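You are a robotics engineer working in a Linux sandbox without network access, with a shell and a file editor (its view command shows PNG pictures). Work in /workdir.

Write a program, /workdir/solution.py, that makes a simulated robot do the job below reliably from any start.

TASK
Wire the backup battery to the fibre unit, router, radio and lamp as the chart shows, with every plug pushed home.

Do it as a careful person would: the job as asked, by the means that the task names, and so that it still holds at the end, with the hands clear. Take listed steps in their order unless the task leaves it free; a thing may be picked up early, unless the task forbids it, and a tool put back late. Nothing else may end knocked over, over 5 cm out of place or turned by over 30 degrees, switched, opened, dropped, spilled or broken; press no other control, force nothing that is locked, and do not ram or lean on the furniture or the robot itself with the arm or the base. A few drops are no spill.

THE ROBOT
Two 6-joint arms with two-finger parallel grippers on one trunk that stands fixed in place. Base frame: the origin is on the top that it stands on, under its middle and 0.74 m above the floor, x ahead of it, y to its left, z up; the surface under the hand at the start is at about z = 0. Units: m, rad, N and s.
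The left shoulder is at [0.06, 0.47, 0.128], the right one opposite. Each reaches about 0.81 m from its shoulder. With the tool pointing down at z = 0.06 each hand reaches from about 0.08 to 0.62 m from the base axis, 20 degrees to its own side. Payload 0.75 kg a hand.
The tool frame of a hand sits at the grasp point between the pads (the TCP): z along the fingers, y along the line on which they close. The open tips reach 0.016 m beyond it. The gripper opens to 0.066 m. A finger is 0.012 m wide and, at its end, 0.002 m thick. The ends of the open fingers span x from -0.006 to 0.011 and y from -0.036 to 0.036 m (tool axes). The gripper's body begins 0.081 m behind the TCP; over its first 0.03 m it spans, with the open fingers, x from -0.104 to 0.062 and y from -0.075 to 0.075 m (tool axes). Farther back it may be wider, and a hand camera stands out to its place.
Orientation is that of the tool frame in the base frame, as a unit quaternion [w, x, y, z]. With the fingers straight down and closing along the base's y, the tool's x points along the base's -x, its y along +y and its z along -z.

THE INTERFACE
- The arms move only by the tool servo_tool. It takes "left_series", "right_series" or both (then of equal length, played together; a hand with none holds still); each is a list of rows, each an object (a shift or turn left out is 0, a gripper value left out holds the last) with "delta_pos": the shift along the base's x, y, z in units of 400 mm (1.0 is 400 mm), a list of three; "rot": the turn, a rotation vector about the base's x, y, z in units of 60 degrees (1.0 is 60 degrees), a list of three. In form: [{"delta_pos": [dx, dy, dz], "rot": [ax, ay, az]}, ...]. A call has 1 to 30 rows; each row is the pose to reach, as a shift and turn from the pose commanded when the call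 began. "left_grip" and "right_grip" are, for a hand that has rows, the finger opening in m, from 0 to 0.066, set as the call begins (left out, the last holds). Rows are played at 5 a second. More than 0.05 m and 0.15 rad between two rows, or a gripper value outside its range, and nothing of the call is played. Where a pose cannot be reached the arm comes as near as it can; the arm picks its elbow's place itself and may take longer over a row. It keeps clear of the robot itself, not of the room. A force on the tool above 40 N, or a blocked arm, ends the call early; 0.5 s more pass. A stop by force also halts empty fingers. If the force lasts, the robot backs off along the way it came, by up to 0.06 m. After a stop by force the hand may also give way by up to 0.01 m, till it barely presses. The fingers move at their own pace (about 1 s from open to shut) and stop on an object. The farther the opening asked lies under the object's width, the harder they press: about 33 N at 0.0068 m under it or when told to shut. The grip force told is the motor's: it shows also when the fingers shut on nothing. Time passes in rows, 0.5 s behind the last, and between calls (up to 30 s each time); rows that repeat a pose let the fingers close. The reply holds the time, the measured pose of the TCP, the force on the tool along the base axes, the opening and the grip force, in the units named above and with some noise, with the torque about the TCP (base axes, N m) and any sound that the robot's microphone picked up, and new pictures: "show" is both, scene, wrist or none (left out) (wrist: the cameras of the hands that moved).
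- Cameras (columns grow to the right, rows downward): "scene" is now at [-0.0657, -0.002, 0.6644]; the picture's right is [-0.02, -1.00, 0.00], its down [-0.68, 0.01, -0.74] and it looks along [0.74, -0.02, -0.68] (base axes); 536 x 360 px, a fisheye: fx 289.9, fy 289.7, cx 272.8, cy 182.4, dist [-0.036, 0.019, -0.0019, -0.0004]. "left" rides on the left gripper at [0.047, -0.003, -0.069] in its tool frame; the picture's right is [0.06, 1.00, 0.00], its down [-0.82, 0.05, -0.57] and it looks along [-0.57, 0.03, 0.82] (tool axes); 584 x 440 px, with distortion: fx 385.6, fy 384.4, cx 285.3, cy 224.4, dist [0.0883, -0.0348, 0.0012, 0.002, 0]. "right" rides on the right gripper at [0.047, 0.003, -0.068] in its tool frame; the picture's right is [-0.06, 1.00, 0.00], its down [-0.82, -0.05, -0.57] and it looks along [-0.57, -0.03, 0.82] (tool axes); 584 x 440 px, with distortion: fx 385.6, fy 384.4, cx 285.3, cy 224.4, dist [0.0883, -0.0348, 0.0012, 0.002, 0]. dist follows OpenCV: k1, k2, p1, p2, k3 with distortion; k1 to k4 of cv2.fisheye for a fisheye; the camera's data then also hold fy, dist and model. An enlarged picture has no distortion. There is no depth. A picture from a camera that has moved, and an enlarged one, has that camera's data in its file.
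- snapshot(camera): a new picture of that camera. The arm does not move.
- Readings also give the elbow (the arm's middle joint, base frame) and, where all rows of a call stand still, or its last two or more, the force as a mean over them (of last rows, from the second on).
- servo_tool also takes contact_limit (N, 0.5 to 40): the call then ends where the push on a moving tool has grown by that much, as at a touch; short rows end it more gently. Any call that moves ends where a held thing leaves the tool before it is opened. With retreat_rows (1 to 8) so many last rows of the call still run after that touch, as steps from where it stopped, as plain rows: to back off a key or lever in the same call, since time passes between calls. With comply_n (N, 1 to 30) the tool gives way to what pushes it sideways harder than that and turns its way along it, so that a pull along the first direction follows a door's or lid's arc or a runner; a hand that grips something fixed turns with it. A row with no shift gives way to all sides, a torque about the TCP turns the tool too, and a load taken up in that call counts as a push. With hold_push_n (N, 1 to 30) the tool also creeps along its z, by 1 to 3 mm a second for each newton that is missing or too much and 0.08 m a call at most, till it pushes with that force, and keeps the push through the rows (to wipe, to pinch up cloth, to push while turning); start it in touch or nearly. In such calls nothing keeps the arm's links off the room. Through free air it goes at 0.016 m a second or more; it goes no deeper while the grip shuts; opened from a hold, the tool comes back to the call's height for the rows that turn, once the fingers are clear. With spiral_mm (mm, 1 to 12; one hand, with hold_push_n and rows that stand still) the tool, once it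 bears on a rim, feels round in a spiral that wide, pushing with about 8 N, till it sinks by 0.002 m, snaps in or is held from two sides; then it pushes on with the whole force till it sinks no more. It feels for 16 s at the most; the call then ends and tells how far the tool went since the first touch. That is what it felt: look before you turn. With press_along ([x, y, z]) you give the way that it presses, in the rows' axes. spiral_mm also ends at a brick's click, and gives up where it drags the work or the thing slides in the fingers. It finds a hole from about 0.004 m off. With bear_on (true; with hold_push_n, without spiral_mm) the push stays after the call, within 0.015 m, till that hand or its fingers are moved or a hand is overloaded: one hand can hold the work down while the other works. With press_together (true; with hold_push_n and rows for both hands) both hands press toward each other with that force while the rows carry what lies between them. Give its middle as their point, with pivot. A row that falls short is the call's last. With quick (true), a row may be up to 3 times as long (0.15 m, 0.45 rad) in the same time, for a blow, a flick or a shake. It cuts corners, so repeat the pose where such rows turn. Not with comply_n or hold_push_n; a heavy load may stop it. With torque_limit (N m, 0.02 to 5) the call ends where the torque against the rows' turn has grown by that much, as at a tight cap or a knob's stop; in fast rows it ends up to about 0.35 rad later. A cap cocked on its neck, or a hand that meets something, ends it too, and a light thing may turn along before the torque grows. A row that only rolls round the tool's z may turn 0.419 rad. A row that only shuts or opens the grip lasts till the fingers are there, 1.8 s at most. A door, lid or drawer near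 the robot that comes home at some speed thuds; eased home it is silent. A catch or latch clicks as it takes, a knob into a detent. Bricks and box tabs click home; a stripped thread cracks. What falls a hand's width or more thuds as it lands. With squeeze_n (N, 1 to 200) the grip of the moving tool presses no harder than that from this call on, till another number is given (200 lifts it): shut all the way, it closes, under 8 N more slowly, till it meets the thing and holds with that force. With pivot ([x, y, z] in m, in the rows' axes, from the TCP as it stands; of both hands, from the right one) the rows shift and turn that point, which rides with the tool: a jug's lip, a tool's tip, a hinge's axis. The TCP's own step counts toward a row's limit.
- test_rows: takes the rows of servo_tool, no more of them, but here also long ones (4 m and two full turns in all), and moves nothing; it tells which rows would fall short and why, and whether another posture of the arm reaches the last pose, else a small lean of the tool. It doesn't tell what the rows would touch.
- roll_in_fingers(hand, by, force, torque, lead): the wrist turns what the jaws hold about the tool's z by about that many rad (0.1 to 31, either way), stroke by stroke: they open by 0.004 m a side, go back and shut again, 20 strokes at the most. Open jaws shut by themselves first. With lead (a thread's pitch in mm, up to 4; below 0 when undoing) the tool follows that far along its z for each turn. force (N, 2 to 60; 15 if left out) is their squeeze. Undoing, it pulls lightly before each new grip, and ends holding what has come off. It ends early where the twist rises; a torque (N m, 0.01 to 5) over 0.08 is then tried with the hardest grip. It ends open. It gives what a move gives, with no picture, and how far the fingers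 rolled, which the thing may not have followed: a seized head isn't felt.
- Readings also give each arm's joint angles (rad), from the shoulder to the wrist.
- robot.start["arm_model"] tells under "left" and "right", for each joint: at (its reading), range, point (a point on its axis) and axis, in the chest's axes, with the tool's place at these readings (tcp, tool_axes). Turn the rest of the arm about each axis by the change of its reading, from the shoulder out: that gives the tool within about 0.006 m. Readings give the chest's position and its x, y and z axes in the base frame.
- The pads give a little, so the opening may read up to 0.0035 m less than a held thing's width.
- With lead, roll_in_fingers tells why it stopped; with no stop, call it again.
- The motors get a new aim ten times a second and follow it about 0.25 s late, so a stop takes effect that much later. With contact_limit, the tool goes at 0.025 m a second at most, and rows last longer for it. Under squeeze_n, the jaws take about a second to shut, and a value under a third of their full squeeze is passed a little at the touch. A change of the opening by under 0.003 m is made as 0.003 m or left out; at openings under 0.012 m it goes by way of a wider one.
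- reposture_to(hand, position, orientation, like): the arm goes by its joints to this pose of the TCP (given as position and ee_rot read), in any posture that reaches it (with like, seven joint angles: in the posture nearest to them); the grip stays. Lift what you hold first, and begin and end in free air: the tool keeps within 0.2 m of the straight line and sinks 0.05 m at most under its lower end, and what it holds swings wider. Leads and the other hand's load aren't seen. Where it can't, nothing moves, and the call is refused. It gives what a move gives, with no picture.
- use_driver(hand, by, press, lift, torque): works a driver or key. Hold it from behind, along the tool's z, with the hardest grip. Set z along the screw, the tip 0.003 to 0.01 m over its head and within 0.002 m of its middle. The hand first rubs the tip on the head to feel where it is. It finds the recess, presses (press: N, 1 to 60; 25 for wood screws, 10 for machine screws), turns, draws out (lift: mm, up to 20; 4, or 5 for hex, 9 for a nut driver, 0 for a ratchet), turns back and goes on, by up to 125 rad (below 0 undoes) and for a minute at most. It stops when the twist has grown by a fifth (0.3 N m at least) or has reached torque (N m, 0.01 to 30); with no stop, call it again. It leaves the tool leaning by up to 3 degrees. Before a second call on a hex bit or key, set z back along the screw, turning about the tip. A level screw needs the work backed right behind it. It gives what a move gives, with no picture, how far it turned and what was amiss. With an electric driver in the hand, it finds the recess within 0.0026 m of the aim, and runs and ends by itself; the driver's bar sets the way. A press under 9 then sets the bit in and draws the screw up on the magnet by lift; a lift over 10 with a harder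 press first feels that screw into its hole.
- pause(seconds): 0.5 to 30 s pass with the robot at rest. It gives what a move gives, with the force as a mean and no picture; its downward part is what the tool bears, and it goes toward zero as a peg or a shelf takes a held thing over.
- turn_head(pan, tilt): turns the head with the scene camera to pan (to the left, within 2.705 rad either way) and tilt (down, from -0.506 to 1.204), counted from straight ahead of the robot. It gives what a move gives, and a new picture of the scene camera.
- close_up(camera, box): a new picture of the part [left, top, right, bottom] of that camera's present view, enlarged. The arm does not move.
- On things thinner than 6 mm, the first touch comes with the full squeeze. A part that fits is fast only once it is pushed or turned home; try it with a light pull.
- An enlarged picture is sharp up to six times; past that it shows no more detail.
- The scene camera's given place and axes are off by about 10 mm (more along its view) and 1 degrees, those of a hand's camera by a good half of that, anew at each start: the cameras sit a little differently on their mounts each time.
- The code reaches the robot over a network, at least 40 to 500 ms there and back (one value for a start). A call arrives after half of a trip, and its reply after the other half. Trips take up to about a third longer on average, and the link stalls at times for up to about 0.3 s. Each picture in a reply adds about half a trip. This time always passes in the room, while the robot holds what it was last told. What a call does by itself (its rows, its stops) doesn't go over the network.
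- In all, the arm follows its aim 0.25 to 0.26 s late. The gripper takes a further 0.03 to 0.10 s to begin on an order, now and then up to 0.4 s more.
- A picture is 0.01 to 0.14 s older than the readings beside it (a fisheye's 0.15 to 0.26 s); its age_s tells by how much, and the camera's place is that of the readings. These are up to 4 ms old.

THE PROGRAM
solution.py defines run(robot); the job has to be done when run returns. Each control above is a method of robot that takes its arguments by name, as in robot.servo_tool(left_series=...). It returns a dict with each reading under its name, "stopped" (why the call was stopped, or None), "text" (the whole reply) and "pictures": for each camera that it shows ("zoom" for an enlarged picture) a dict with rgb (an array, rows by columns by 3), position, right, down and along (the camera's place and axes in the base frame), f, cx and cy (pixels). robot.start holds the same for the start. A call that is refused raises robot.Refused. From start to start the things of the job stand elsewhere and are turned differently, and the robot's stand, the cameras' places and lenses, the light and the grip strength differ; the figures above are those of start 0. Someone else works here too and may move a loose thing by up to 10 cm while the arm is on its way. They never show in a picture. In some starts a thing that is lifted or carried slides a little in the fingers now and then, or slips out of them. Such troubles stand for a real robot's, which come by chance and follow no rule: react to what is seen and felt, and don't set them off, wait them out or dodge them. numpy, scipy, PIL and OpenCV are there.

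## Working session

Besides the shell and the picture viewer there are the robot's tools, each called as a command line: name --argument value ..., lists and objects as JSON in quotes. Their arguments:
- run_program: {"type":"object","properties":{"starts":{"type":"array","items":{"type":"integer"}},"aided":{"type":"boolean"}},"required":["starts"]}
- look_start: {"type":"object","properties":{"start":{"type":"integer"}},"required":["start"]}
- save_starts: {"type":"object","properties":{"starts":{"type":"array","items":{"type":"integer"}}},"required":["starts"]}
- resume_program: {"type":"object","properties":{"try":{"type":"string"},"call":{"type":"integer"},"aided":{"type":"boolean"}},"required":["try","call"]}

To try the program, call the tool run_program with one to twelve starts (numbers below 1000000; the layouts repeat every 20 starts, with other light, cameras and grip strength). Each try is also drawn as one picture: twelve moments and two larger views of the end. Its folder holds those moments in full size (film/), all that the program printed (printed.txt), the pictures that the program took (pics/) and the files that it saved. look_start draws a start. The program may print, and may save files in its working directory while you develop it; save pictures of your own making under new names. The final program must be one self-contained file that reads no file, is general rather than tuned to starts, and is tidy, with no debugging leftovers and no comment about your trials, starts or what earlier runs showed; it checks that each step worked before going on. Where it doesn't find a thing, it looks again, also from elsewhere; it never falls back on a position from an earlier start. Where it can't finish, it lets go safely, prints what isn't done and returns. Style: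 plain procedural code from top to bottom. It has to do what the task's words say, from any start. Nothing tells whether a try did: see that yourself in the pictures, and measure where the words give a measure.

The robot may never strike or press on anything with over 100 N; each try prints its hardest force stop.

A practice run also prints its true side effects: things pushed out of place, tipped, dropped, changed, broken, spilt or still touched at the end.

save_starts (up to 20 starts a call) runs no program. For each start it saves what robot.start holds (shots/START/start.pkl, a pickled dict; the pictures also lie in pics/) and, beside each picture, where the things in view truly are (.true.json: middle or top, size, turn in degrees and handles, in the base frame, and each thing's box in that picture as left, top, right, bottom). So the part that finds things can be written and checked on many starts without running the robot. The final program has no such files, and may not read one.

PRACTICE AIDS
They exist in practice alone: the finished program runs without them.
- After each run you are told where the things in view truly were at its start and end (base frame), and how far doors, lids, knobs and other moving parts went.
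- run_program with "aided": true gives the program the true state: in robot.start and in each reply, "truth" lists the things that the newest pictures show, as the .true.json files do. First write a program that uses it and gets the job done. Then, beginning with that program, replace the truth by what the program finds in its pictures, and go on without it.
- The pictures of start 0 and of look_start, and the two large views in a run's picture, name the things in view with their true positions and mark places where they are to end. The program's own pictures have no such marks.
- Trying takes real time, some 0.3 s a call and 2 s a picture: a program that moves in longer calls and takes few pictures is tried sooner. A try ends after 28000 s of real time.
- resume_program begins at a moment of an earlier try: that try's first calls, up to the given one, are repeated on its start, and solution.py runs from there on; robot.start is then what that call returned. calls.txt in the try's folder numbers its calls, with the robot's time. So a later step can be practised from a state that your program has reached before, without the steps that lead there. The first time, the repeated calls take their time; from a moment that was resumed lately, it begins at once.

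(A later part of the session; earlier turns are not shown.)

```bash
cd /workdir && cat src/p2_cam.py src/p3_fit.py
```

```text
# ---------------------------------------------------------------- the hand cameras

def camera_of(job, hand, picture):
    """A picture with its lens, and its place corrected by what the fingertips showed."""
    tool, mount = tool_pose(job, hand), job.mount[hand]
    return SimpleNamespace(
        rgb=np.ascontiguousarray(picture['rgb']), smooth=cv2.GaussianBlur(picture['rgb'].astype(np.float32), (0, 0), 1.0),
        tool=tool, place=placed(mount.place + mount.error, *tool), axes=tool[1] @ mount.axes,
        focal=np.array([picture['f'], picture.get('fy', picture['f'])]),
        centre=np.array([picture['cx'], picture['cy']]), bend=picture.get('dist'))


def project(view, points):
    local = (np.asarray(points) - view.place) @ view.axes
    flat = local[..., :2] / np.maximum(local[..., 2:], 1e-3)
    if view.bend is not None:
        k1, k2, p1, p2, k3 = view.bend
        x, y = flat[..., 0], flat[..., 1]
        square = np.minimum(x * x + y * y, 1.5)
        gain = 1 + square * (k1 + square * (k2 + square * k3))
        flat = np.stack([x * gain + 2 * p1 * x * y + p2 * (square + 2 * x * x),
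                         y * gain + 2 * p2 * x * y + p1 * (square + 2 * y * y)], -1)
    return flat * view.focal + view.centre


def sample(image, pixels):
    pixels = np.asarray(pixels, np.float32)
    return cv2.remap(image, pixels[..., 0], pixels[..., 1], cv2.INTER_LINEAR, borderMode=cv2.BORDER_REPLICATE)


def snapshot(job, hand):
    return camera_of(job, hand, job.robot.snapshot(camera=hand)['pictures'][hand])


def close_up(job, hand, points):
    """An enlarged picture that holds these points, or None where they are out of view."""
    whole = SimpleNamespace(**vars(job.lens[hand]))
    place, axes = tool_pose(job, hand)
    whole.place, whole.axes = place + axes @ (job.mount[hand].place + job.mount[hand].error), axes @ job.mount[hand].axes
    size = np.array(whole.rgb.shape[1::-1], float)
    pixels = project(whole, points)
    middle = (pixels.min(0) + pixels.max(0)) / 2
    if np.any(middle < 0) or np.any(middle > size):
        return None
    half = size / 2 * np.clip((np.ptp(pixels, axis=0) / size).max(), 0.18, 0.9)
    middle = np.clip(middle, half, size - half)
    box = np.clip(np.r_[middle - half, middle + half], 0, np.r_[size, size])
    return camera_of(job, hand, job.robot.close_up(camera=hand, box=box.tolist())['pictures']['zoom'])


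def aim_camera(job, hand, place, target, yaw=0.0):
    """The tool pose that puts the camera at a place, looking at a target."""
    mount = job.mount[hand]
    axes = hand_axes(yaw, -35)
    along, wanted = axes @ mount.axes[:, 2], unit(np.subtract(target, place))
    axes = turn(unit(np.cross(along, wanted)) * np.arccos(along @ wanted)) @ axes
    return place - axes @ mount.place, axes


def new_job(robot):
    job = SimpleNamespace(robot=robot, reading=robot.start, aim={}, way={}, trim={}, tilt={}, mount={}, lens={},
                          busy=None, holding=None, glimpsed=None, setbacks=0, changes=0, sockets={},
                          board=SimpleNamespace(place=0.33 * X, axes=np.eye(3)))
    for hand in HANDS:
        picture = robot.start['pictures'][hand]
        place, axes = tool_pose(job, hand)
        left, _, right = np.linalg.svd(np.c_[picture['right'], picture['down'], picture['along']])
        job.mount[hand] = SimpleNamespace(place=axes.T @ (picture['position'] - place), axes=axes.T @ left @ right,
                                          error=np.zeros(3))
        job.lens[hand] = camera_of(job, hand, picture)
        job.way[hand], job.trim[hand], job.tilt[hand] = np.zeros(6), np.zeros(6), np.eye(3)
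    return job


# ---------------------------------------------------------------- fitting shapes to edges
# A shape is a list of convex parts (corners, mix). The mix weighs red, green and blue so that the
# part is brighter than what lies around it; ANY_MIX stands for an edge of any colour.

ANY_MIX = (0.0, 0.0, 0.0)


def placed(corners, place, axes):
    return place + np.asarray(corners) @ axes.T


def box(xs, ys, zs):
    return np.array([[x, y, z] for x in xs for y in ys for z in zs], float)


def hull_of(view, corners):
    """The corners on the outline of a convex part, their pixels, and the outward normal of each side."""
    pixels = project(view, corners)
    ring = cv2.convexHull(pixels.astype(np.float32), returnPoints=False)[:, 0]
    sides = np.roll(pixels[ring], -1, axis=0) - pixels[ring]
    lengths = np.maximum(np.linalg.norm(sides, axis=1), 1e-9)
    return corners[ring], pixels[ring], sides[:, ::-1] * [1, -1] / lengths[:, None], lengths


def outline(view, parts, place, axes, spacing, covers):
    """Points on the outlines of the parts that nothing covers, with their outward normals and mixes."""
    hulls = [hull_of(view, corners) for corners in covers]
    found = []
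    for corners, mix in parts:
        hull = ring, _, normals, lengths = hull_of(view, placed(corners, place, axes))
        marks = np.r_[0, np.cumsum(lengths)]
        along = np.arange(spacing / 2, min(marks[-1], 4000), spacing)
        side = np.searchsorted(marks, along) - 1
        share = ((along - marks[side]) / lengths[side])[:, None]
        points = ring[side] * (1 - share) + np.roll(ring, -1, axis=0)[side] * share
        pixels = project(view, points)
        shown = np.all((pixels > 3) & (pixels < np.array(view.rgb.shape[1::-1]) - 4), axis=1)
        for _, rim, outward, _ in hulls:
            shown &= ((pixels[:, None] - rim) * outward).sum(2).max(1) > 2.5
        found.append(np.c_[points, normals[side], np.tile(mix, (len(side), 1))][shown])
        hulls.append(hull)
    return np.split(np.concatenate(found), [3, 5], axis=1)


def edge_strength(drop, mixes):
    return np.where(mixes.any(-1), (drop * mixes).sum(-1), 0.6 * np.linalg.norm(drop, axis=-1))


def slide_shape(view, parts, place, axes, reach, contrast, depths=(0.0,), covers=()):
    """Try the shape at all shifts across the line of sight; gives the share of edges met at the best, and its place."""
    sight = unit(place - view.place)
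    best = (0.0, place)
    for depth in depths:
        moved = place + depth * sight
        scale = view.focal[0] / ((moved - view.place) @ view.axes[:, 2])
        stride = max(1.5, reach * scale / 22)
        points, normals, mixes = outline(view, parts, moved, axes, max(0.0018 * scale, 3.0), covers)
        if len(points) < 8:
            continue
        pixels, normals = project(view, points), normals * (1 + stride)
        steps = np.arange(-reach * scale, reach * scale + stride, stride)
        shifts = np.stack(np.meshgrid(steps, steps), -1).reshape(-1, 1, 2)
        drop = sample(view.smooth, shifts + pixels - normals) - sample(view.smooth, shifts + pixels + normals)
        scores = np.clip(edge_strength(drop, mixes) / contrast, -0.3, 1).mean(1)
        if scores.max() > best[0]:
            best = (scores.max(), moved + view.axes[:, :2] @ shifts[scores.argmax(), 0] / scale)
    return best


def find_edges(view, pixels, normals, mixes, reach):
    """How far along each normal the strongest edge lies, and how strong it is."""
    steps = np.arange(-reach - 1.5, reach + 1.6, 0.5)
    profile = sample(view.smooth, pixels[:, None] + steps[:, None] * normals[:, None])
    drop = edge_strength(profile[:, :-4] - profile[:, 4:], mixes[:, None])
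    peak = (drop * (1 - 0.4 * (steps[2:-2] / reach) ** 2))[:, 1:-1].argmax(1) + 1
    before, at, after = (drop[np.arange(len(drop)), peak + k] for k in (-1, 0, 1))
    fine = np.clip(0.25 * (after - before) / np.maximum(2 * at - before - after, 1e-3), -0.5, 0.5)
    return steps[peak + 2] + fine, at


def fit_shape(view, parts, place, axes, spread, contrast, covers=(), reaches=(10, 7, 4, 3, 2, 2)):
    """Lay the outlines on the picture's edges; spread is how far place and turn may be off, in the shape's axes."""
    change, share = np.zeros(6), 0.0
    spread = np.array(spread, float)
    moved, turned = place, axes
    for reach in reaches:
        points, normals, mixes = outline(view, parts, moved, turned, 3.0, covers)
        if len(points) < 20:
            return SimpleNamespace(place=place, axes=axes, share=0.0)
        pixels = project(view, points)
        gaps, strength = find_edges(view, pixels, normals, mixes, reach)
        motions = list(axes.T) + [np.cross(axis, points - moved) for axis in axes.T]
        slopes = np.transpose([((project(view, points + 1e-5 * motion) - pixels) * normals).sum(1) / 1e-5
                               for motion in motions])
        trust = np.clip(strength / contrast - 0.3, 0, 1)
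        step = np.zeros(6)
        for width in (2.0, 1.0, 0.6, 0.5):
            weights = trust * np.maximum(0, 1 - ((gaps - slopes @ step) / (0.6 + width * reach)) ** 2) ** 2
            step = np.linalg.solve(slopes.T * weights @ slopes + np.diag(spread ** -2),
                                   slopes.T @ (weights * gaps) - change / spread ** 2)
        change += step
        moved, turned = place + axes @ change[:3], axes @ turn(change[3:])
        share = np.mean((trust > 0.1) * np.maximum(0, 1 - ((gaps - slopes @ step) / 2.5) ** 2))
    return SimpleNamespace(place=moved, axes=turned, share=share)


# ---------------------------------------------------------------- the shapes of fingers, plugs and sockets

FINGER = np.r_[box((-0.001, 0.009), (0.0, 0.0013), [0.016]), box((-0.0147, 0.0167), (0.0036, 0.0193), [-0.024])]
FINGER_MIX = (-1.0, 0.0, 1.0)
METAL_MIX = (-0.6, 0.0, 1.0)
MIX = {'blue': (-0.5, 0.0, 1.0), 'yellow': (0.5, 0.5, -0.6), 'orange': (1.0, 0.0, -0.6), 'white': (0.0, 0.0, 1.0)}
BODY = 0.028
# Widths and heights of the body, the metal tip, the socket's plate and its hole; then the tip's length.
KINDS = {'round': SimpleNamespace(body=(0.01244, 0.01244), tip=(0.0055, 0.0055), plate=(0.014, 0.014),
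                                  hole=(0.00625, 0.0061), length=0.0093),
         'flat': SimpleNamespace(body=(0.017, 0.010), tip=(0.012, 0.0045), plate=(0.022, 0.014),
                                 hole=(0.01305, 0.0054), length=0.009),
         'small': SimpleNamespace(body=(0.017, 0.010), tip=(0.0083, 0.0026), plate=(0.022, 0.014),
                                  hole=(0.00945, 0.0034), length=0.0065)}


def fingers(width):
    return [(FINGER + Y * width / 2) * [1, side, 1] for side in (1, -1)]


def section(x, size, radius, steps=4):
    """Points round a cross-section with rounded corners, square to the x axis."""
    angles = np.linspace(0, np.pi / 2, steps + 1)
    corner = np.c_[np.full(steps + 1, x), np.array(size) / 2 - radius + radius * np.c_[np.cos(angles), np.sin(angles)]]
    return np.concatenate([corner * [1, y, z] for y in (1, -1) for z in (1, -1)])


def plug_body(kind):
    """The body's corners; the plug's x points out of its tip, from the body's middle."""
    size, rounding, rings = np.array(KINDS[kind].body), 0.001 if kind == 'round' else 0.0018, []
    for angle in np.linspace(0, np.pi / 2, 4):
        inset = rounding * (1 - np.cos(angle))
        radius = (size[0] / 2 if kind == 'round' else rounding) - inset
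        rings.append(section(rounding * (1 - np.sin(angle)) - BODY / 2, size - 2 * inset, radius))
    rear = np.concatenate(rings)
    return np.r_[rear, section(BODY / 2, size, size[0] / 2) if kind == 'round' else rear * [-1, 1, 1]]


def plug_tip(kind):
    size, end = np.array(KINDS[kind].tip), BODY / 2 + KINDS[kind].length
    nose = size / 2 if kind == 'round' else size * [1, 0.5] - [0.0012, 0]
    return np.concatenate([section(x, across, across[0] / 2 if kind == 'round' else 0.0)
                           for x, across in ((BODY / 2, size), (end - 0.002, size), (end, nose))])


def plug_collar():
    return np.r_[section(-BODY / 2, (0.008, 0.008), 0.004), section(-BODY / 2 - 0.012, (0.008, 0.008), 0.004)]


def socket_parts(kind):
    """The hole and the plate round it; the socket's x points into it."""
    sizes = KINDS[kind]
    return [(section(-0.0004, sizes.hole, sizes.hole[1] / 2 if kind == 'round' else 0.0, 8), (-0.33, -0.33, -0.33)),
            (section(0, sizes.plate, 0.0), ANY_MIX)]


def calibrate_camera(job, hand, view):
    """Find the open fingertips against the table, and from them where the camera sits on the hand."""
    place, axes = view.tool
    parts = [(corners, FINGER_MIX) for corners in fingers(opening(job, hand))]
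    _, guess = slide_shape(view, parts, place, axes, 0.016, 30, np.arange(-0.026, 0.027, 0.002))
    fit = fit_shape(view, parts, guess, axes, [0.003] * 3 + [0.004] * 3, 12)
    if fit.share > 0.7:
        job.mount[hand].error = job.mount[hand].error - axes.T @ (fit.place - place)
    return fit.share > 0.7
```

```bash
cd /workdir && cat src/p4_room.py src/p5_table.py src/p6_board.py
```

```text
# ---------------------------------------------------------------- keeping clear of the things on the board

# Boxes in the board's frame (its origin lies under the middle of the battery's face): x from, y from, x to, y to, top.
OBSTACLES = np.array([[-0.13, -0.106, 0.0, 0.106, 0.108],      # battery
                      [-0.074, -0.062, -0.056, 0.062, 0.149],  # its handle
                      [-0.06, 0.13, 0.0, 0.27, 0.106],         # radio
                      [-0.047, 0.236, -0.043, 0.252, 0.15],    # its aerial
                      [-0.047, 0.229, -0.043, 0.24, 0.19],
                      [-0.046, 0.229, -0.046, 0.229, 0.223],
                      [-0.09, 0.305, -0.005, 0.387, 0.153],    # lamp
                      [-0.09, -0.39, 0.0, 0.39, 0.070],        # router, fibre unit and the lamp's foot
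                      [-0.095, -0.275, -0.075, -0.15, 0.162],  # the router's aerials
                      *([-0.3, -0.202, -0.09 - 0.36 * top, 0.21, top]  # the chart, which leans back
                        for top in np.linspace(0.16, 0.41, 14))])
HAND = np.concatenate([box((-0.015, 0.017), (-0.035, 0.035), [-0.025]),
                       box((-0.022, 0.03), (-0.05, 0.0, 0.05), [-0.06]),
                       box((-0.03, 0.005, 0.04), np.linspace(-0.075, 0.075, 9), (-0.081, -0.11)),
                       box((-0.04, -0.055, -0.07, -0.085), (-0.022, 0.0, 0.022), [-0.099]),
                       box([-0.104], (-0.022, 0.0, 0.022), (-0.11, -0.13)),
                       box([0.065], (-0.022, 0.022), (-0.065, -0.1))])


def clearance(job, hand, place, axes):
    """How far hand and arm keep off the table and the things on the board, beyond the room that errors need."""
    arm = arm_points(job, hand, place, axes)
    points = np.r_[(placed(HAND, place, job.tilt[hand].T @ axes) - job.board.place) @ job.board.axes, arm]
    room = np.r_[0.002 + 0.06 * np.linalg.norm(HAND, axis=1), np.full(len(arm), ARM_RADIUS)]
    beyond = np.maximum(points[:, None] - OBSTACLES[:, 2:], 0)
    beyond[..., :2] = np.maximum(beyond[..., :2], OBSTACLES[:, :2] - points[:, None, :2])
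    return np.min(np.minimum(np.linalg.norm(beyond, axis=2).min(1), points[:, 2]) - room)


def feasible(job, hand, place, axes, slack=0.0):
    """Whether the hand can take this pose, with so much reach and half as much room to spare."""
    return reachable(hand, place, axes, slack, 0.06 + 5 * slack) and clearance(job, hand, place, axes) > slack / 2


def travel(job, hand, place, axes, grip=None, heights=(0.10, 0.14, 0.18, 0.22), pace=0.035):
    """Go up, across and down to a pose, no higher than it takes to keep clear; the other arm makes way first."""
    if job.busy not in (None, hand):
        park(job, job.busy)
    job.busy = hand
    start, start_axes = tool_pose(job, hand)
    for height in heights:
        poses = [(np.r_[start[:2], max(start[2], height)], start_axes), (np.r_[place[:2], max(place[2], height)], axes),
                 (place, axes)]
        path = [forward(hand, joints)[:2] for joints in joint_path(job, hand, poses[:2], 0.02)]
        if all(clearance(job, hand, *pose) > 0 for pose in path if pose[0][2] > height - 0.005):
            break
    move(job, hand, *poses, pace=pace, grip=grip)


def park_pose(hand):
    return np.array([0.42, 0.46 * SIDE[hand], 0.22]), hand_axes(100 * SIDE[hand])


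def park(job, hand):
    job.busy = hand
    travel(job, hand, *park_pose(hand), heights=(0.14, 0.18, 0.22))
    take_command(job, hand, *park_pose(hand))
    job.trim[hand], job.busy = np.zeros(6), None


# ---------------------------------------------------------------- finding the leads on the table

COLOURS = tuple(MIX)
BOARD_EDGE = 0.014
TABLE_EDGES = (0.32, 0.58)


def colour_of(rgb):
    """The number of the lead colour that each pixel is nearest to."""
    red, green, blue = np.moveaxis(np.asarray(rgb, float), -1, 0)
    return np.select([blue > 1.35 * red, blue > 0.68 * red, green - blue > 0.7 * (red - blue)],
                     [COLOURS.index(name) for name in ('blue', 'white', 'yellow')], COLOURS.index('orange'))


def table_map(job, hand, view, middle, half, height=0.004):
    """The table round a point as seen from above, 1 mm a cell: the cells, which are seen, and the lead colour in each."""
    xs, ys = (middle[k] + np.arange(-half[k], half[k], 0.001) for k in (0, 1))
    cells = np.stack(np.meshgrid(xs, ys, [height], indexing='ij'), -1)[:, :, 0]
    pixels = project(view, cells)
    free = np.ones(view.rgb.shape[:2], np.uint8)
    for corners in fingers(opening(job, hand)):
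        longer = np.r_[corners, corners[4:] + (corners[4:] - corners[:4]) * 0.3]
        cv2.fillConvexPoly(free, np.clip(hull_of(view, placed(longer, *view.tool))[1], -9000, 9000).astype(np.int32), 0)
    for socket in [socket for socket in job.sockets.values() if socket.filled]:
        corners = placed(box((-0.045, 0.0), *[(-0.013, 0.013)] * 2), socket.place, socket.axes)
        cv2.fillConvexPoly(free, np.clip(hull_of(view, corners)[1], -9000, 9000).astype(np.int32), 0)
    free = cv2.erode(free, np.ones((7, 7)), borderValue=0)
    ahead, across, _ = np.moveaxis((cells - job.board.place) @ job.board.axes, -1, 0)
    seen = (sample(free, pixels) > 0) & (ahead > BOARD_EDGE) & (ahead < TABLE_EDGES[0]) & (np.abs(across) < TABLE_EDGES[1])
    rgb = sample(view.rgb, pixels)
    if seen.any():
        rgb[~seen] = np.median(rgb[seen], axis=0)
    wood = cv2.medianBlur(rgb, 51).astype(float) + 1
    colours = colour_of(rgb)
    stands_out = np.where(colours == COLOURS.index('blue'), rgb[..., 2] > 1.3 * wood[..., 2],
                          (rgb / wood)[..., :2].mean(-1) > 1.27)
    return SimpleNamespace(cells=cells, seen=seen, colours=np.where(seen & stands_out, colours, -1))


def plug_guesses(table, colour):
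    """Where the map holds something of this colour with the outline of a plug, the likeliest first."""
    own = (table.colours == COLOURS.index(colour)).astype(np.float32)
    own_or_hidden = np.maximum(own, 0.5 * ((table.colours >= 0) | ~table.seen)).astype(np.float32)
    x, y = np.mgrid[-30:31, -30:31]
    scores, angles = [], np.arange(0, 360, 10)
    for angle in angles:
        along, across = x * heading(angle)[0] + y * heading(angle)[1], abs(y * heading(angle)[0] - x * heading(angle)[1])
        body, collar = (abs(along) < 13) & (across < 5.5), (abs(along + 22) < 6) & (across < 2.5)
        flanks, ahead = (abs(along) < 18) & (abs(across - 12.5) < 2), (abs(along - 22) < 5) & (across < 7)
        scores.append(cv2.filter2D(own_or_hidden, -1, body / body.sum(), borderType=cv2.BORDER_CONSTANT)
                      + cv2.filter2D(own, -1, 0.3 * (body / body.sum() + collar / collar.sum() - ahead / ahead.sum())
                                     - flanks / flanks.sum(), borderType=cv2.BORDER_CONSTANT))
    best, guesses = np.max(scores, 0), []
    while best.max() > 1.1 and len(guesses) < 6:
        row, column = np.unravel_index(best.argmax(), best.shape)
        guesses.append(SimpleNamespace(place=table.cells[row, column] * [1, 1, 0] + 0.006 * Z, score=best.max(),
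                                       axes=turn(Z * np.radians(angles[np.argmax(scores, 0)[row, column]]))))
        cv2.circle(best, (int(column), int(row)), 30, 0, -1)
    return guesses


def fit_plug(view, colour, kind, place, axes, spread, covers, reaches=(12, 8, 5, 3, 2)):
    fit = SimpleNamespace(place=place, axes=axes)
    for mix, contrast, stage in ((MIX[colour], 20, reaches), (ANY_MIX, 12, (3, 2, 2))):
        fit = fit_shape(view, [(plug_body(kind), mix)], fit.place, fit.axes, spread, contrast,
                        [*covers, placed(plug_collar(), fit.place, fit.axes)], stage)
    return SimpleNamespace(colour=colour, kind=kind, **vars(fit))


def has_colour(view, plug):
    top = placed(box(np.linspace(-0.012, 0.012, 9), (-0.003, 0, 0.003), [0.002]), plug.place, plug.axes)
    return COLOURS[colour_of(np.median(sample(view.smooth, project(view, top)[None])[0], axis=0))] == plug.colour


def recognise_plug(job, hand, guess, colour, kinds, reach=0.006):
    """Enlarge a guess; gives the plug there, of the kind whose body and tip fit best, or None."""
    view = close_up(job, hand, guess.place + box(*[(-0.024 - reach, 0.024 + reach)] * 2, [0.0]))
    if view is None:
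        return None
    covers = [placed(corners, *view.tool) for corners in fingers(opening(job, hand))]
    span = np.linalg.norm(guess.place - view.place)
    best, found = 0.0, None
    for kind in kinds:
        score, place = slide_shape(view, [(plug_body(kind), MIX[colour])], guess.place, guess.axes, reach, 40,
                                   np.linspace(-0.09, 0.09, 7) * span, covers)
        plug = fit_plug(view, colour, kind, place, guess.axes, [0.05 * span] * 3 + [0.03, 0.03, 0.1], covers)
        body = placed(plug_body(kind), plug.place, plug.axes)
        metal = slide_shape(view, [(plug_tip(kind), METAL_MIX)], plug.place, plug.axes, 0.0003, 25, covers=[*covers, body])[0]
        own = has_colour(view, plug)
        trace('recognise', colour, kind, score, plug.share, metal, own, plug.place)
        if own and plug.share > (0.6 if len(kinds) > 1 else 0.5) and abs(plug.place[2]) < 0.03 and plug.share + 0.5 * metal > best:
            best, found = plug.share + 0.5 * metal, plug
    return found


# Where the camera stands and where it looks, across the table, for the looks that cover one side of it.
LOOKS = ((0.50, 0.50), (0.36, 0.36), (0.22, 0.22), (0.11, 0.06))


def look_down(job, hand, across, towards):
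    """Look at the table from above; gives its map."""
    ahead = job.board.place[0] + 0.16
    for height in (0.32, 0.30, 0.28):
        pose = aim_camera(job, hand, np.array([ahead, across, height]), (ahead - 0.005, towards, 0), 25 * SIDE[hand] * abs(across) / 0.5)
        if reachable(hand, *pose):
            break
    travel(job, hand, *pose, grip=0.066)
    return table_map(job, hand, snapshot(job, hand), (ahead + 0.005, towards), (0.16, 0.18))


def looks_from(across):
    """All the looks at the table, those nearest to a place first."""
    looks = [(hand, SIDE[hand] * stand, SIDE[hand] * towards) for hand in HANDS for stand, towards in LOOKS]
    return sorted(looks, key=lambda look: abs(look[2] - across))


def find_plug(job, colour, kind, kinds, across, within):
    """Look over the table, from a place outwards, for a loose plug of this colour and kind."""
    glimpsed, job.glimpsed = job.glimpsed, None
    if glimpsed and (glimpsed.colour, glimpsed.kind) == (colour, kind):
        return glimpsed
    for hand, stand, towards in looks_from(across):
        if abs(towards - across) > within + 0.1:
            break
        guesses = plug_guesses(look_down(job, hand, stand, towards), colour)
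        trace('look', hand, towards, [np.r_[guess.place[:2], guess.score] for guess in guesses])
        for guess in sorted(guesses, key=lambda guess: (guess.score < 1.4, abs(guess.place[1] - across))):
            plug = abs(guess.place[1] - across) < within and recognise_plug(job, hand, guess, colour, kinds)
            if plug and plug.kind == kind:
                return plug
    raise Setback('no loose %s plug is in sight' % colour)


# ---------------------------------------------------------------- the board and its sockets

# Each socket's kind and its distance to the left of the battery's middle.
SOCKETS = {'9 V': ('round', -0.075), '12 V': ('round', -0.025), 'USB A': ('flat', 0.025), 'USB B': ('flat', 0.075),
           'router': ('round', -0.202), 'fibre unit': ('round', -0.346), 'radio': ('small', 0.198), 'lamp': ('round', 0.346)}
PORTS = tuple(SOCKETS)[:4]
SOCKET_HEIGHT = 0.042
INWARDS = np.diag([-1.0, -1.0, 1.0])


def match_ports(view, face):
    """How well and where a row of dark holes in light plates lies on the upright plane at this distance."""
    ys, zs = np.arange(-0.30, 0.26, 0.001), np.arange(0.01, 0.075, 0.001)
    cells = np.stack(np.meshgrid([face], ys, zs, indexing='ij'), -1)[0]
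    light = sample(view.smooth.min(2), project(view, cells))
    scores = []
    for kind, across in (SOCKETS[port] for port in PORTS):
        wide = round((KINDS[kind].plate[0] + KINDS[kind].hole[0]) * 250)
        rim = np.min([np.roll(light, step, (0, 1)) for step in ((wide, 0), (-wide, 0), (0, 5), (0, -5))], axis=0)
        spot = cv2.dilate(np.clip((rim - light) / (rim + 20), 0, 1), np.ones((3, 3)))
        scores.append(np.roll(spot, -round(across * 1000), 0))
    total = np.sort(scores, axis=0)[:3].mean(0)
    return total.max(), cells[np.unravel_index(total.argmax(), total.shape)]


def find_board(job):
    """Find the battery's ports; the devices stand in a row with them."""
    for hand, stand, towards in (('left', 0.13, 0.0), ('right', -0.13, -0.03), ('left', 0.17, 0.07), ('right', -0.17, -0.1)):
        travel(job, hand, *aim_camera(job, hand, np.array([0.47, stand, 0.21]), (0.30, towards, 0.04), 15 * SIDE[hand]))
        view = snapshot(job, hand)
        score, place = max((match_ports(view, face) for face in np.arange(0.23, 0.385, 0.005)), key=lambda match: match[0])
        parts = [(corners - Y * SOCKETS[port][1], mix) for port in PORTS for corners, mix in socket_parts(SOCKETS[port][0])]
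        covers = [placed(corners, *view.tool) for corners in fingers(opening(job, hand))]
        fit = fit_shape(view, parts, place, INWARDS, [0.01] * 3 + [0.05] * 3, 15, covers, (4, 3, 2, 2))
        trace('board', score, place, fit.share, fit.place)
        if score > 0.3 and fit.share > 0.6:
            job.board = SimpleNamespace(place=fit.place * [1, 1, 0], axes=np.eye(3))
            return
    raise Setback('the battery is not in sight')


def tool_for(place, axes, held):
    """The tool pose that puts what it holds, given in the tool's frame, at this pose."""
    tool_axes = axes @ held.axes.T
    return place - tool_axes @ held.place, tool_axes


def plug_before(socket, gap):
    """The pose of a plug whose tip is this far in front of the socket."""
    return socket.place - socket.axes[:, 0] * (gap + KINDS[socket.kind].length + BODY / 2), socket.axes


def find_hole(view, socket, reach):
    """How clearly and where, near a socket's place, a dark hole lies in a light plate."""
    size = np.array(KINDS[socket.kind].hole)
    steps = np.arange(-reach, reach, 0.0004)
    shifts = np.stack(np.meshgrid([0.0], steps, steps), -1).reshape(-1, 1, 3)
    hole, plate = (sample(view.smooth.min(2), project(view, placed(shifts + section(0, ring, ring[1] / 2), socket.place, socket.axes)))
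                   for ring in (0.55 * size, size + 0.0045))
    light = np.percentile(plate, 20, axis=1)
    scores = (light - hole.max(1)) / (light + 20)
    return scores.max(), placed(shifts[scores > scores.max() - 0.05].mean(0)[0], socket.place, socket.axes)


def fit_socket(view, socket, reach, covers):
    """Find a socket whose hole is in full view."""
    score, place = find_hole(view, socket, reach)
    parts = socket_parts(socket.kind)
    _, place = slide_shape(view, parts, place, socket.axes, 0.0015, 40, np.linspace(-reach, reach, 13), covers)
    fit = fit_shape(view, parts, place, socket.axes, [reach / 3] * 3 + [0.06] * 3, 10, covers, (6, 4, 3, 2, 2))
    trace(' hole', score)
    fit.share *= score > 0.4
    return fit


def look_at_socket(job, socket, reach):
    """Stand the empty hand in front of a socket, as it will hold the plug; gives the hand and the socket's fit."""
    hand = 'left' if socket.place[1] > 0 else 'right'
    axes = hand_axes(10 * SIDE[hand], 12)
    place = socket.place + [0.06, 0, 0.03]
    travel(job, hand, place, axes, grip=0.045, heights=(0.07, 0.1, 0.14, 0.18))
    view = close_up(job, hand, placed(box((-0.03, 0), *[(-0.016 - reach, 0.016 + reach)] * 2), socket.place, socket.axes))
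    if view is None:
        raise Setback('the socket of the %s is out of view' % socket.name)
    return hand, fit_socket(view, socket, reach, [placed(corners, *view.tool) for corners in fingers(opening(job, hand))])


def find_sockets(job):
    """Look at each socket from near by, and lay the board's frame along them."""
    job.sockets, seen_axes = {}, {hand: [] for hand in HANDS}
    for name in ('USB A', 'USB B', 'radio', 'lamp', '12 V', '9 V', 'router', 'fibre unit'):
        kind, across = SOCKETS[name]
        socket = SimpleNamespace(name=name, kind=kind, axes=job.board.axes @ INWARDS, across=across, filled=False,
                                 place=placed([0, across, SOCKET_HEIGHT], job.board.place, job.board.axes))
        for reach in (0.016, 0.024):
            hand, fit = look_at_socket(job, socket, reach)
            trace('socket', name, fit.share, fit.place, np.degrees(turn_vector(fit.axes @ INWARDS)))
            if fit.share > 0.6:
                break
        else:
            raise Setback('the socket of the %s is not in sight' % name)
        socket.place = fit.place
        job.sockets[name] = socket
        seen_axes[hand].append(fit.axes)
        offsets = np.array([known.across for known in job.sockets.values()])
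        places = np.array([known.place for known in job.sockets.values()])
        spread = offsets - offsets.mean()
        job.board.axes = turn(-Z * (spread @ places[:, 0]) / (spread @ spread + 0.005))
        job.board.place = (places.mean(0) - job.board.axes[:, 1] * offsets.mean()) * [1, 1, 0]
    # The sockets are level, so the slant at which a hand sees them is the error of its readings.
    for hand in HANDS:
        job.tilt[hand] = turn(np.median([turn_vector(axes @ INWARDS @ job.board.axes.T) for axes in seen_axes[hand]], axis=0))


def calibrate_cameras(job):
    for hand in HANDS:
        for across in (0.40, 0.30, 0.22, 0.35):
            travel(job, hand, *aim_camera(job, hand, np.array([0.48, across * SIDE[hand], 0.28]),
                                          (0.46, across * SIDE[hand], 0), 20 * SIDE[hand]), grip=0.04, heights=(0.2,))
            set_grip(job, hand, 0.04)
            view = close_up(job, hand, placed(box((-0.015, 0.02), (-0.042, 0.042), [0.016]), *tool_pose(job, hand)))
            if calibrate_camera(job, hand, view):
                break
        else:
            raise Setback('the %s fingertips are not in sight' % hand)
```

```bash
cd /workdir && cat src/p7_pick.py src/p9_main.py
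```

```text
# ---------------------------------------------------------------- picking plugs up and laying them down
# A grip is a hand with a facing (180 when the plug points away from the camera, else 0), a pitch and a roll.

PAD_MIDDLE = 0.004
PUSH_GRIP = -0.005
COLLAR_GRIP = -BODY / 2 - 0.008
LEANS = (0, 10, -10, 20, -20)
LOOK_HEIGHTS = (0.06, 0.025)
CARRY_HEIGHTS = (0.085, 0.12, 0.16, 0.2)


def bearing_of(axes):
    return np.degrees(np.arctan2(axes[1, 0], axes[0, 0]))


def lying(kind, place, bearing):
    return SimpleNamespace(kind=kind, place=np.r_[place[:2], KINDS[kind].body[1] / 2], axes=turn(Z * np.radians(bearing)))


def grip_pose(plug, grip, shift=PUSH_GRIP):
    """The tool pose that holds a plug this far ahead of its middle, the fingertips just off the table."""
    pitch = np.radians(grip.pitch)
    slope = np.clip(np.arcsin(plug.axes[2, 0]), -0.15, 0.15)
    axes = turn(Z * np.radians(bearing_of(plug.axes))) @ turn(-Y * slope) @ hand_axes(grip.facing, grip.pitch, grip.roll)
    depth = 0.016 - (KINDS[plug.kind].body[1] / 2 - 0.0004 - 0.005 * abs(np.sin(pitch))) / np.cos(pitch)
    return plug.place + plug.axes[:, 0] * shift - axes @ [PAD_MIDDLE, 0, depth], axes


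def can_take(job, plug, grip, slack):
    place, axes = grip_pose(plug, grip)
    return feasible(job, grip.hand, place, axes, slack) and reachable(grip.hand, place - axes[:, 2] * 0.045, axes, slack - 0.005)


def turns_short_way(hand, first, second):
    """Whether the wrist gets from one pose to the other without winding the lead round the long way."""
    midway = forward(hand, (inverse(hand, *first) + inverse(hand, *second)) / 2)[1]
    return midway[:2, 1] @ unit(first[1][:2, 1] + second[1][:2, 1] + 1e-9) > 0.5


def upright_grip(job, plug, hand, facing, slack, pitches=range(-40, 31, 10)):
    """The least leaning grip with this hand and facing that reaches the plug, or None."""
    for pitch, roll in sorted(((pitch, roll) for pitch in pitches for roll in range(-30, 31, 10)),
                              key=lambda lean: np.hypot(lean[0] - 3, 1.6 * lean[1])):
        grip = SimpleNamespace(hand=hand, facing=facing, pitch=pitch, roll=roll)
        if can_take(job, plug, grip, slack):
            return grip
    return None


def push_pose(job, socket, grip, gap, shift=PUSH_GRIP):
    """The tool pose that holds a plug with this grip, its tip at a gap from the socket."""
    place, axes = plug_before(SimpleNamespace(**{**vars(socket), 'axes': job.board.axes @ INWARDS}), gap)
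    place, axes = grip_pose(SimpleNamespace(kind=socket.kind, place=place, axes=axes),
                            SimpleNamespace(**{**vars(grip), 'roll': grip.lean}), shift)
    return place, job.tilt[grip.hand] @ axes


def joint_ways(jacobian, way):
    """Which way each joint turns when the tool moves along a way."""
    return np.sign(np.linalg.solve(jacobian, np.r_[way, 0, 0, 0]))


def stances(job, socket, shift, leans, hands=HANDS):
    """The hands, pitches and sideways leans for a push into a socket; first those where least friction shows as force."""
    grips = [SimpleNamespace(hand=hand, facing=180, pitch=pitch, roll=0, lean=lean)
             for hand in hands for pitch in (5, 8, 11, 14, 18, 22, 26, 30, 34) for lean in leans]
    for slack in (0.004, 0.0, -0.004, -0.008):
        found = [grip for grip in grips if all(feasible(job, grip.hand, *push_pose(job, socket, grip, gap, shift), slack)
                                               for gap in (-KINDS[socket.kind].length, 0.005))]
        if found:
            break
    for grip in found:
        jacobian = forward(grip.hand, inverse(grip.hand, *push_pose(job, socket, grip, 0.0, shift)))[2]
        friction = np.linalg.solve(jacobian.T, FRICTION * STIFFNESS * joint_ways(jacobian, -X))[:3]
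        grip.cost = np.linalg.norm(1.5 * friction - 15 * X) + 0.4 * abs(grip.pitch - 18) + 0.2 * abs(grip.lean)
    return sorted(found, key=lambda grip: grip.cost)[:10]


def pushing_grip(job, plug, socket, slack):
    """A grip that takes the plug where it lies and can push it into the socket, or None."""
    for roll in LEANS if plug.kind == 'round' else (0, 8, -8):
        for stance in socket.stances:
            grip = SimpleNamespace(**{**vars(stance), 'roll': roll})
            if can_take(job, plug, grip, slack) and turns_short_way(grip.hand, grip_pose(plug, grip),
                                                                    push_pose(job, socket, grip, 0)):
                return grip
    return None


def plan_shift(job, plug, wanted, turn_by, socket=None):
    """Choose a grip, and a free place near the wanted one to lay the plug down, turned; from there it is to reach a socket."""
    table = look_down(job, *looks_from(wanted[1])[0])
    others = (table.colours >= 0) & (table.colours != COLOURS.index(plug.colour))
    room = cv2.distanceTransform((~others).astype(np.uint8), cv2.DIST_L2, 3) / 1000
    bearing = bearing_of(plug.axes) + turn_by
    spots = []
    for cell, free in zip(table.cells[::15, ::15].reshape(-1, 3), room[::15, ::15].ravel()):
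        ahead, across, _ = (cell - job.board.place) @ job.board.axes
        if 0.06 < ahead < 0.25 and abs(across) < 0.52:
            spots.append((np.linalg.norm(cell[:2] - wanted[:2]) + 8 * max(0.0, 0.035 - free), cell))
    spots = [cell for _, cell in sorted(spots, key=lambda spot: spot[0])]
    if socket:
        shoulder = SHOULDER * [1, SIDE[socket.stances[0].hand], 1]
        spots = ([cell for cell in spots if pushing_grip(job, lying(plug.kind, cell, bearing), socket, 0.012)]
                 + sorted(spots, key=lambda cell: np.linalg.norm(cell - shoulder)))
    grips = [upright_grip(job, plug, hand, facing, slack) for slack in (0.012, 0.0) for hand in HANDS for facing in (0, 180)]
    grips = sorted(filter(None, grips), key=lambda grip: np.hypot(grip.pitch, 1.6 * grip.roll) + grip.facing / 100)
    for cell in spots:
        # The lead springs back, so the plug is turned a little too far.
        laid = lying(plug.kind, cell, bearing + np.clip(turn_by / 4, -22, 22))
        for grip in grips:
            put = upright_grip(job, laid, grip.hand, grip.facing, 0.0, range(max(grip.pitch - 20, -40), min(grip.pitch + 21, 31), 10))
            if put and turns_short_way(grip.hand, grip_pose(plug, grip), grip_pose(laid, put)):
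                return grip, laid, put
    raise Setback('the %s plug lies out of reach' % plug.colour)


def cluttered(table, plug, shift):
    """How much of the other leads lies where the fingers would come down."""
    along, across, _ = np.moveaxis((table.cells - plug.place) @ turn(Z * np.radians(bearing_of(plug.axes))), -1, 0)
    beside = np.abs(across) - KINDS[plug.kind].body[0] / 2
    other = (table.colours >= 0) & (table.colours != COLOURS.index(plug.colour))
    return np.sum(other & (np.abs(along - shift) < 0.007) & (beside > 0.0005) & (beside < 0.009))


def rolled_like(axes, model):
    across = unit(np.cross(np.cross(axes[:, 0], model[:, 1]), axes[:, 0]))
    return np.c_[axes[:, 0], across, np.cross(axes[:, 0], across)]


def in_tool(view, plug):
    """A plug's pose, and its tip, in the frame of the tool that carries the camera."""
    place, axes = (plug.place - view.tool[0]) @ view.tool[1], view.tool[1].T @ plug.axes
    tip = place + axes[:, 0] * (BODY / 2 + KINDS[plug.kind].length)
    return SimpleNamespace(**{**vars(plug), 'place': place, 'axes': axes, 'tip': tip})


def held_now(job, hand, plug):
    """Look at the plug between the fingers; gives its pose in the tool's frame."""
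    view = close_up(job, hand, placed(plug.place + box(*[(-0.017, 0.017)] * 2, [0.0]), *tool_pose(job, hand)))
    half = KINDS[plug.kind].body[0] / 2
    pads = [placed(box((-0.004, 0.010), (side * (half - 0.002), side * (half + 0.003)), (0.0105, 0.011)), *view.tool)
            for side in (1, -1)]
    place, axes = placed(plug.place, *view.tool), view.tool[1] @ plug.axes
    spread = [0.003, 0.002, 0.003, 0.2 if plug.kind == 'round' else 0.03, 0.15, 0.05]
    fit = max((fit_plug(view, plug.colour, plug.kind, place, axes @ turn(X * roll), spread, pads, (8, 6, 4, 3))
               for roll in ((0.0, 0.2) if plug.kind == 'round' else (0.0,))), key=lambda candidate: candidate.share)
    for pitch in (0.0, 0.2, -0.2) if fit.share < 0.8 else ():
        tilted = axes @ turn(Y * pitch)
        _, slid = slide_shape(view, [(plug_body(plug.kind), MIX[plug.colour])], place, tilted, 0.007, 40, (-0.002, 0.002), pads)
        fit = max(fit, fit_plug(view, plug.colour, plug.kind, slid, tilted, spread, pads, (16, 12, 8, 5, 3)),
                  key=lambda candidate: candidate.share)
    if plug.kind == 'round':
        fit.axes = rolled_like(fit.axes, axes)
    fit = in_tool(view, fit)
    trace('held', fit.share, fit.place * 1000, fit.tip * 1000, np.degrees(turn_vector(fit.axes @ np.diag([-1, 1, -1.]))), opening(job, hand))
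    if fit.share < 0.55 or abs(fit.place[1]) > 0.003:
        raise Setback('the %s plug is not between the fingers' % plug.colour)
    return fit


def pick_up(job, plug, grip, shifts, firmly=False):
    """Take a plug off the table, where its sides are free; gives its pose in the tool's frame."""
    hand, width = grip.hand, KINDS[plug.kind].body[0]
    place, axes = grip_pose(plug, grip)
    travel(job, hand, place - axes[:, 2] * LOOK_HEIGHTS[0], axes, grip=0.05)
    table = table_map(job, hand, snapshot(job, hand), plug.place, (0.06, 0.06))
    guesses = [guess for guess in plug_guesses(table, plug.colour) if guess.axes[:, 0] @ plug.axes[:, 0] > 0.8]
    looks = (recognise_plug(job, hand, guess, plug.colour, [plug.kind], reach) for guess, reach
             in [(guess, 0.006) for guess in guesses[:1]] + [(plug, 0.012)])
    seen = next(filter(None, looks), None)
    if not seen:
        raise Setback('the %s plug is no longer where it was' % plug.colour)
    shift = min(np.roll(shifts, job.setbacks), key=lambda shift: cluttered(table, seen, shift) // 6)
    crowded = cluttered(table, seen, shift) >= 12
    trace('pick', plug.colour, plug.kind, vars(grip), seen.place, bearing_of(seen.axes), shift, cluttered(table, seen, shift))
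    if (crowded and firmly) or not feasible(job, hand, *grip_pose(seen, grip, shift), -0.004):
        job.glimpsed = seen
        raise Setback('the %s plug cannot be taken this way' % plug.colour)
    place, axes = grip_pose(seen, grip, shift)
    nudge(job, hand, place - axes[:, 2] * LOOK_HEIGHTS[1], axes)
    seen = recognise_plug(job, hand, seen, plug.colour, [plug.kind]) or seen
    place, axes = grip_pose(seen, grip, shift)
    set_grip(job, hand, width + 0.011)
    nudge(job, hand, place - axes[:, 2] * 0.013, axes)
    move(job, hand, (place + Z * (0.002 if crowded else 0.0), axes), pace=0.004)
    trace(' down', (tool_pose(job, hand)[0] - place) @ axes * 1000, place[2])
    job.holding = 'loose'
    set_grip(job, hand, 0.0)
    if abs(opening(job, hand) - width + 0.001) > 0.003:
        raise Setback('the fingers missed the %s plug' % plug.colour)
    lifted = place + Z * 0.035 + X * max(0.0, job.board.place[0] + 0.06 - place[0]), axes
    move(job, hand, (place + Z * 0.015, axes), lifted, pace=0.008)
    seen.place, seen.axes = (seen.place - place) @ axes * [1, 0, 1], hand_axes(grip.facing, grip.pitch).T
    return held_now(job, hand, seen)


def let_go(job, hand, width=0.032):
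    """Open the fingers and draw them straight back."""
    set_grip(job, hand, width)
    job.holding = None
    place, axes = tool_pose(job, hand)
    move(job, hand, (place - axes[:, 2] * 0.03, axes), pace=0.008)


def shift_plug(job, plug, wanted, turn_by, socket=None):
    grip, laid, put = plan_shift(job, plug, wanted, turn_by, socket)
    trace('shift', plug.place, bearing_of(plug.axes), 'to', laid.place, bearing_of(laid.axes), vars(put))
    pick_up(job, plug, grip, (0.0, -0.004, 0.004, -0.008, 0.008))
    place, axes = grip_pose(laid, put, 0.0)
    travel(job, grip.hand, place + Z * 0.02, axes, heights=CARRY_HEIGHTS, pace=0.02)
    move(job, grip.hand, (place + Z * 0.002, axes), pace=0.006)
    let_go(job, grip.hand)
    return laid.place[1]


# ---------------------------------------------------------------- reading the chart

# The chart's colours, as parts of its paper's white. Each row has a port, a lead's stripe and a device's label.
STRIPES = {'yellow': (0.97, 0.83, 0.2), 'blue': (0.22, 0.38, 0.8), 'white': (1.02, 1.02, 1.05), 'orange': (1.0, 0.52, 0.2)}
LABELS = {'fibre unit': (1.02, 1.02, 1.05), 'router': (0.18, 0.18, 0.2), 'radio': (0.85, 0.24, 0.22), 'lamp': (0.22, 0.55, 0.38)}
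PORT_COLUMN = (0.47, 0.5, 0.55)


def best_order(rows):
    """For each cell, the best sum that gives each row one name of its own, and the number of that order."""
    sums = np.array([sum(rows[name][row] for row, name in enumerate(order)) for order in permutations(rows)])
    return sums.max(0), sums.argmax(0)


def match_chart(job, view):
    """Lay four rows over the chart, at all places and slants; gives the best match and its rows."""
    best = (0.0, None)
    for slant in np.linspace(-0.12, 0.12, 7):
        across, height = np.meshgrid(np.arange(-0.2, 0.22, 0.004), np.arange(0.44, 0.08, -0.001))
        height = height + slant * across
        points = np.stack([-0.19 - 0.36 * (height - 0.26), across, height], -1)
        rgb = sample(view.smooth, project(view, placed(points, job.board.place, job.board.axes)))
        rgb = rgb / np.percentile(rgb[110:250, 35:70], 70, axis=(0, 1))

        def rows(colour, size, aside, pitch):
            likeness = cv2.blur(np.exp(-((rgb - colour) ** 2).sum(-1) / 0.08), size)
            return [np.roll(likeness, (-row * pitch, -aside), (0, 1))[30:170, 25:80] for row in range(4)]

        for pitch in range(39, 49):
            leads, lead_order = best_order({name: rows(colour, (20, 3), 0, pitch) for name, colour in STRIPES.items()})
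            devices, device_order = best_order({name: rows(colour, (6, 24), 25, pitch) for name, colour in LABELS.items()})
            total = (leads + devices + sum(rows(PORT_COLUMN, (5, 40), -24, pitch))) / 12
            cell = np.unravel_index(total.argmax(), total.shape)
            if total[cell] > best[0]:
                best = (total[cell], list(zip(PORTS, list(permutations(STRIPES))[lead_order[cell]],
                                              list(permutations(LABELS))[device_order[cell]])))
    return best


def read_chart(job):
    """Gives the chart's rows: port, colour of the lead and device."""
    middle = placed([-0.19, 0.01, 0.26], job.board.place, job.board.axes)
    for hand, across in (('left', 0.30), ('right', 0.30), ('left', 0.24), ('right', 0.24)):
        travel(job, hand, *aim_camera(job, hand, np.array([0.49, across * SIDE[hand], 0.25]), middle, 40 * SIDE[hand]),
               grip=0.066, heights=(0.2,))
        score, rows = match_chart(job, snapshot(job, hand))
        trace('chart', score, rows)
        if score > 0.55:
            return rows
    raise Setback('the chart cannot be read')


# ---------------------------------------------------------------- the job

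def recover(job):
    """After a setback, lay down or leave what the hand holds, and draw the hand back."""
    hand = job.busy
    for _ in range(3) if hand else ():
        try:
            place, axes = tool_pose(job, hand)
            if job.holding == 'loose' and opening(job, hand) > 0.002:
                clear = place + X * max(0.0, job.board.place[0] + 0.1 - place[0])
                move(job, hand, (clear, axes), (np.r_[clear[:2], min(place[2], 0.022)], axes), pace=0.008)
            elif job.holding == 'plugged':
                move(job, hand, (place, axes))
            return let_go(job, hand, max(0.032, opening(job, hand)))
        except (Setback, job.robot.Refused):
            job.holding = None


def attempt(job, step, *arguments, tries):
    """Try a step till it says that it is done; gives whether it is."""
    for _ in range(tries):
        try:
            if step(job, *arguments):
                return True
        except (Setback, job.robot.Refused) as setback:
            print('Setback:', setback)
            trace('SETBACK', setback)
            job.setbacks += 1
            recover(job)
    return False


def draw_aside(job, device, ahead):
    """Draw a lead by its device end to that side of the table, which brings its other end before the battery."""
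    side = np.sign(device.across)
    wanted = placed([ahead, 0.5 * side, 0], job.board.place, job.board.axes)
    plug = find_plug(job, device.colour, device.kind, device.kinds, job.board.place[1] + 0.28 * side, 0.32)
    if abs(plug.place[1] - wanted[1]) > 0.05:
        device.lies = shift_plug(job, plug, wanted, 0.0)
    return True


def connect(job, socket):
    """Take the next step towards a plug that is home in this socket; gives whether it is seen to be."""
    trace('== connect', socket.name, job.reading['time_s'])
    trace_state(job)
    if socket.filled:
        seen = inspect(job, socket)
        # A plug that two hard pushes have moved no farther stands at its stop.
        if seen and seen.gap < HOME_GAP * (1 + min(socket.pushes, 2) / 2):
            return True
        job.changes += 1
        if seen:
            push_from_behind(job, seen)
            socket.pushes += 1
            return False
        socket.filled, socket.pushes = False, 0
    job.changes += 1
    plug = find_plug(job, socket.colour, socket.kind, socket.kinds, socket.lies, 1.2)
    # Where the last try went wrong from the place where the plug lay, it is first laid elsewhere.
    grip = None if socket.tried else pushing_grip(job, plug, socket, 0.008)
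    socket.tried, socket.lies = bool(grip), plug.place[1]
    if grip:
        held = pick_up(job, plug, grip, [PUSH_GRIP], firmly=True)
        socket.lies = socket.place[1]
        insert(job, grip, held, socket)
    else:
        socket.lies = shift_plug(job, plug, socket.place + 0.12 * X, wrap(180 - bearing_of(plug.axes)), socket)
    return False


def survey(job):
    """Learn the cameras, find the sockets and give each its lead from the chart."""
    calibrate_cameras(job)
    find_board(job)
    find_sockets(job)
    for port, colour, device in read_chart(job):
        ends = job.sockets[port], job.sockets[device]
        for socket in ends:
            socket.colour, socket.kinds = colour, sorted({end.kind for end in ends})
            socket.lies, socket.tried, socket.pushes = socket.place[1], False, 0
            socket.stances = stances(job, socket, PUSH_GRIP, LEANS if socket.kind == 'round' else [0])
            trace(socket.name, colour, [(grip.hand, grip.pitch, grip.lean) for grip in socket.stances])
    return True


def run(robot):
    job = new_job(robot)
    for hand in HANDS:
        take_command(job, hand, *park_pose(hand))
    undone = list(SOCKETS)
    if attempt(job, survey, tries=2):
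        trace_state(job)
        for name, ahead in (('lamp', 0.2), ('radio', 0.11), ('fibre unit', 0.2), ('router', 0.11)):
            attempt(job, draw_aside, job.sockets[name], ahead, tries=3)
        order = [job.sockets[name] for name in ('USB B', 'USB A', '9 V', '12 V', 'router', 'fibre unit', 'radio', 'lamp')]
        # Handling one lead can loosen another, so the last round is one in which nothing had to be touched.
        for _ in range(4):
            job.changes = 0
            undone = [socket.name for socket in order if not attempt(job, connect, socket, tries=7)]
            if not job.changes:
                break
    for hand in HANDS:
        attempt(job, park, hand, tries=1)
    print('Not done: the plugs of ' + ', '.join(undone) if undone else 'All eight plugs are home.')
```

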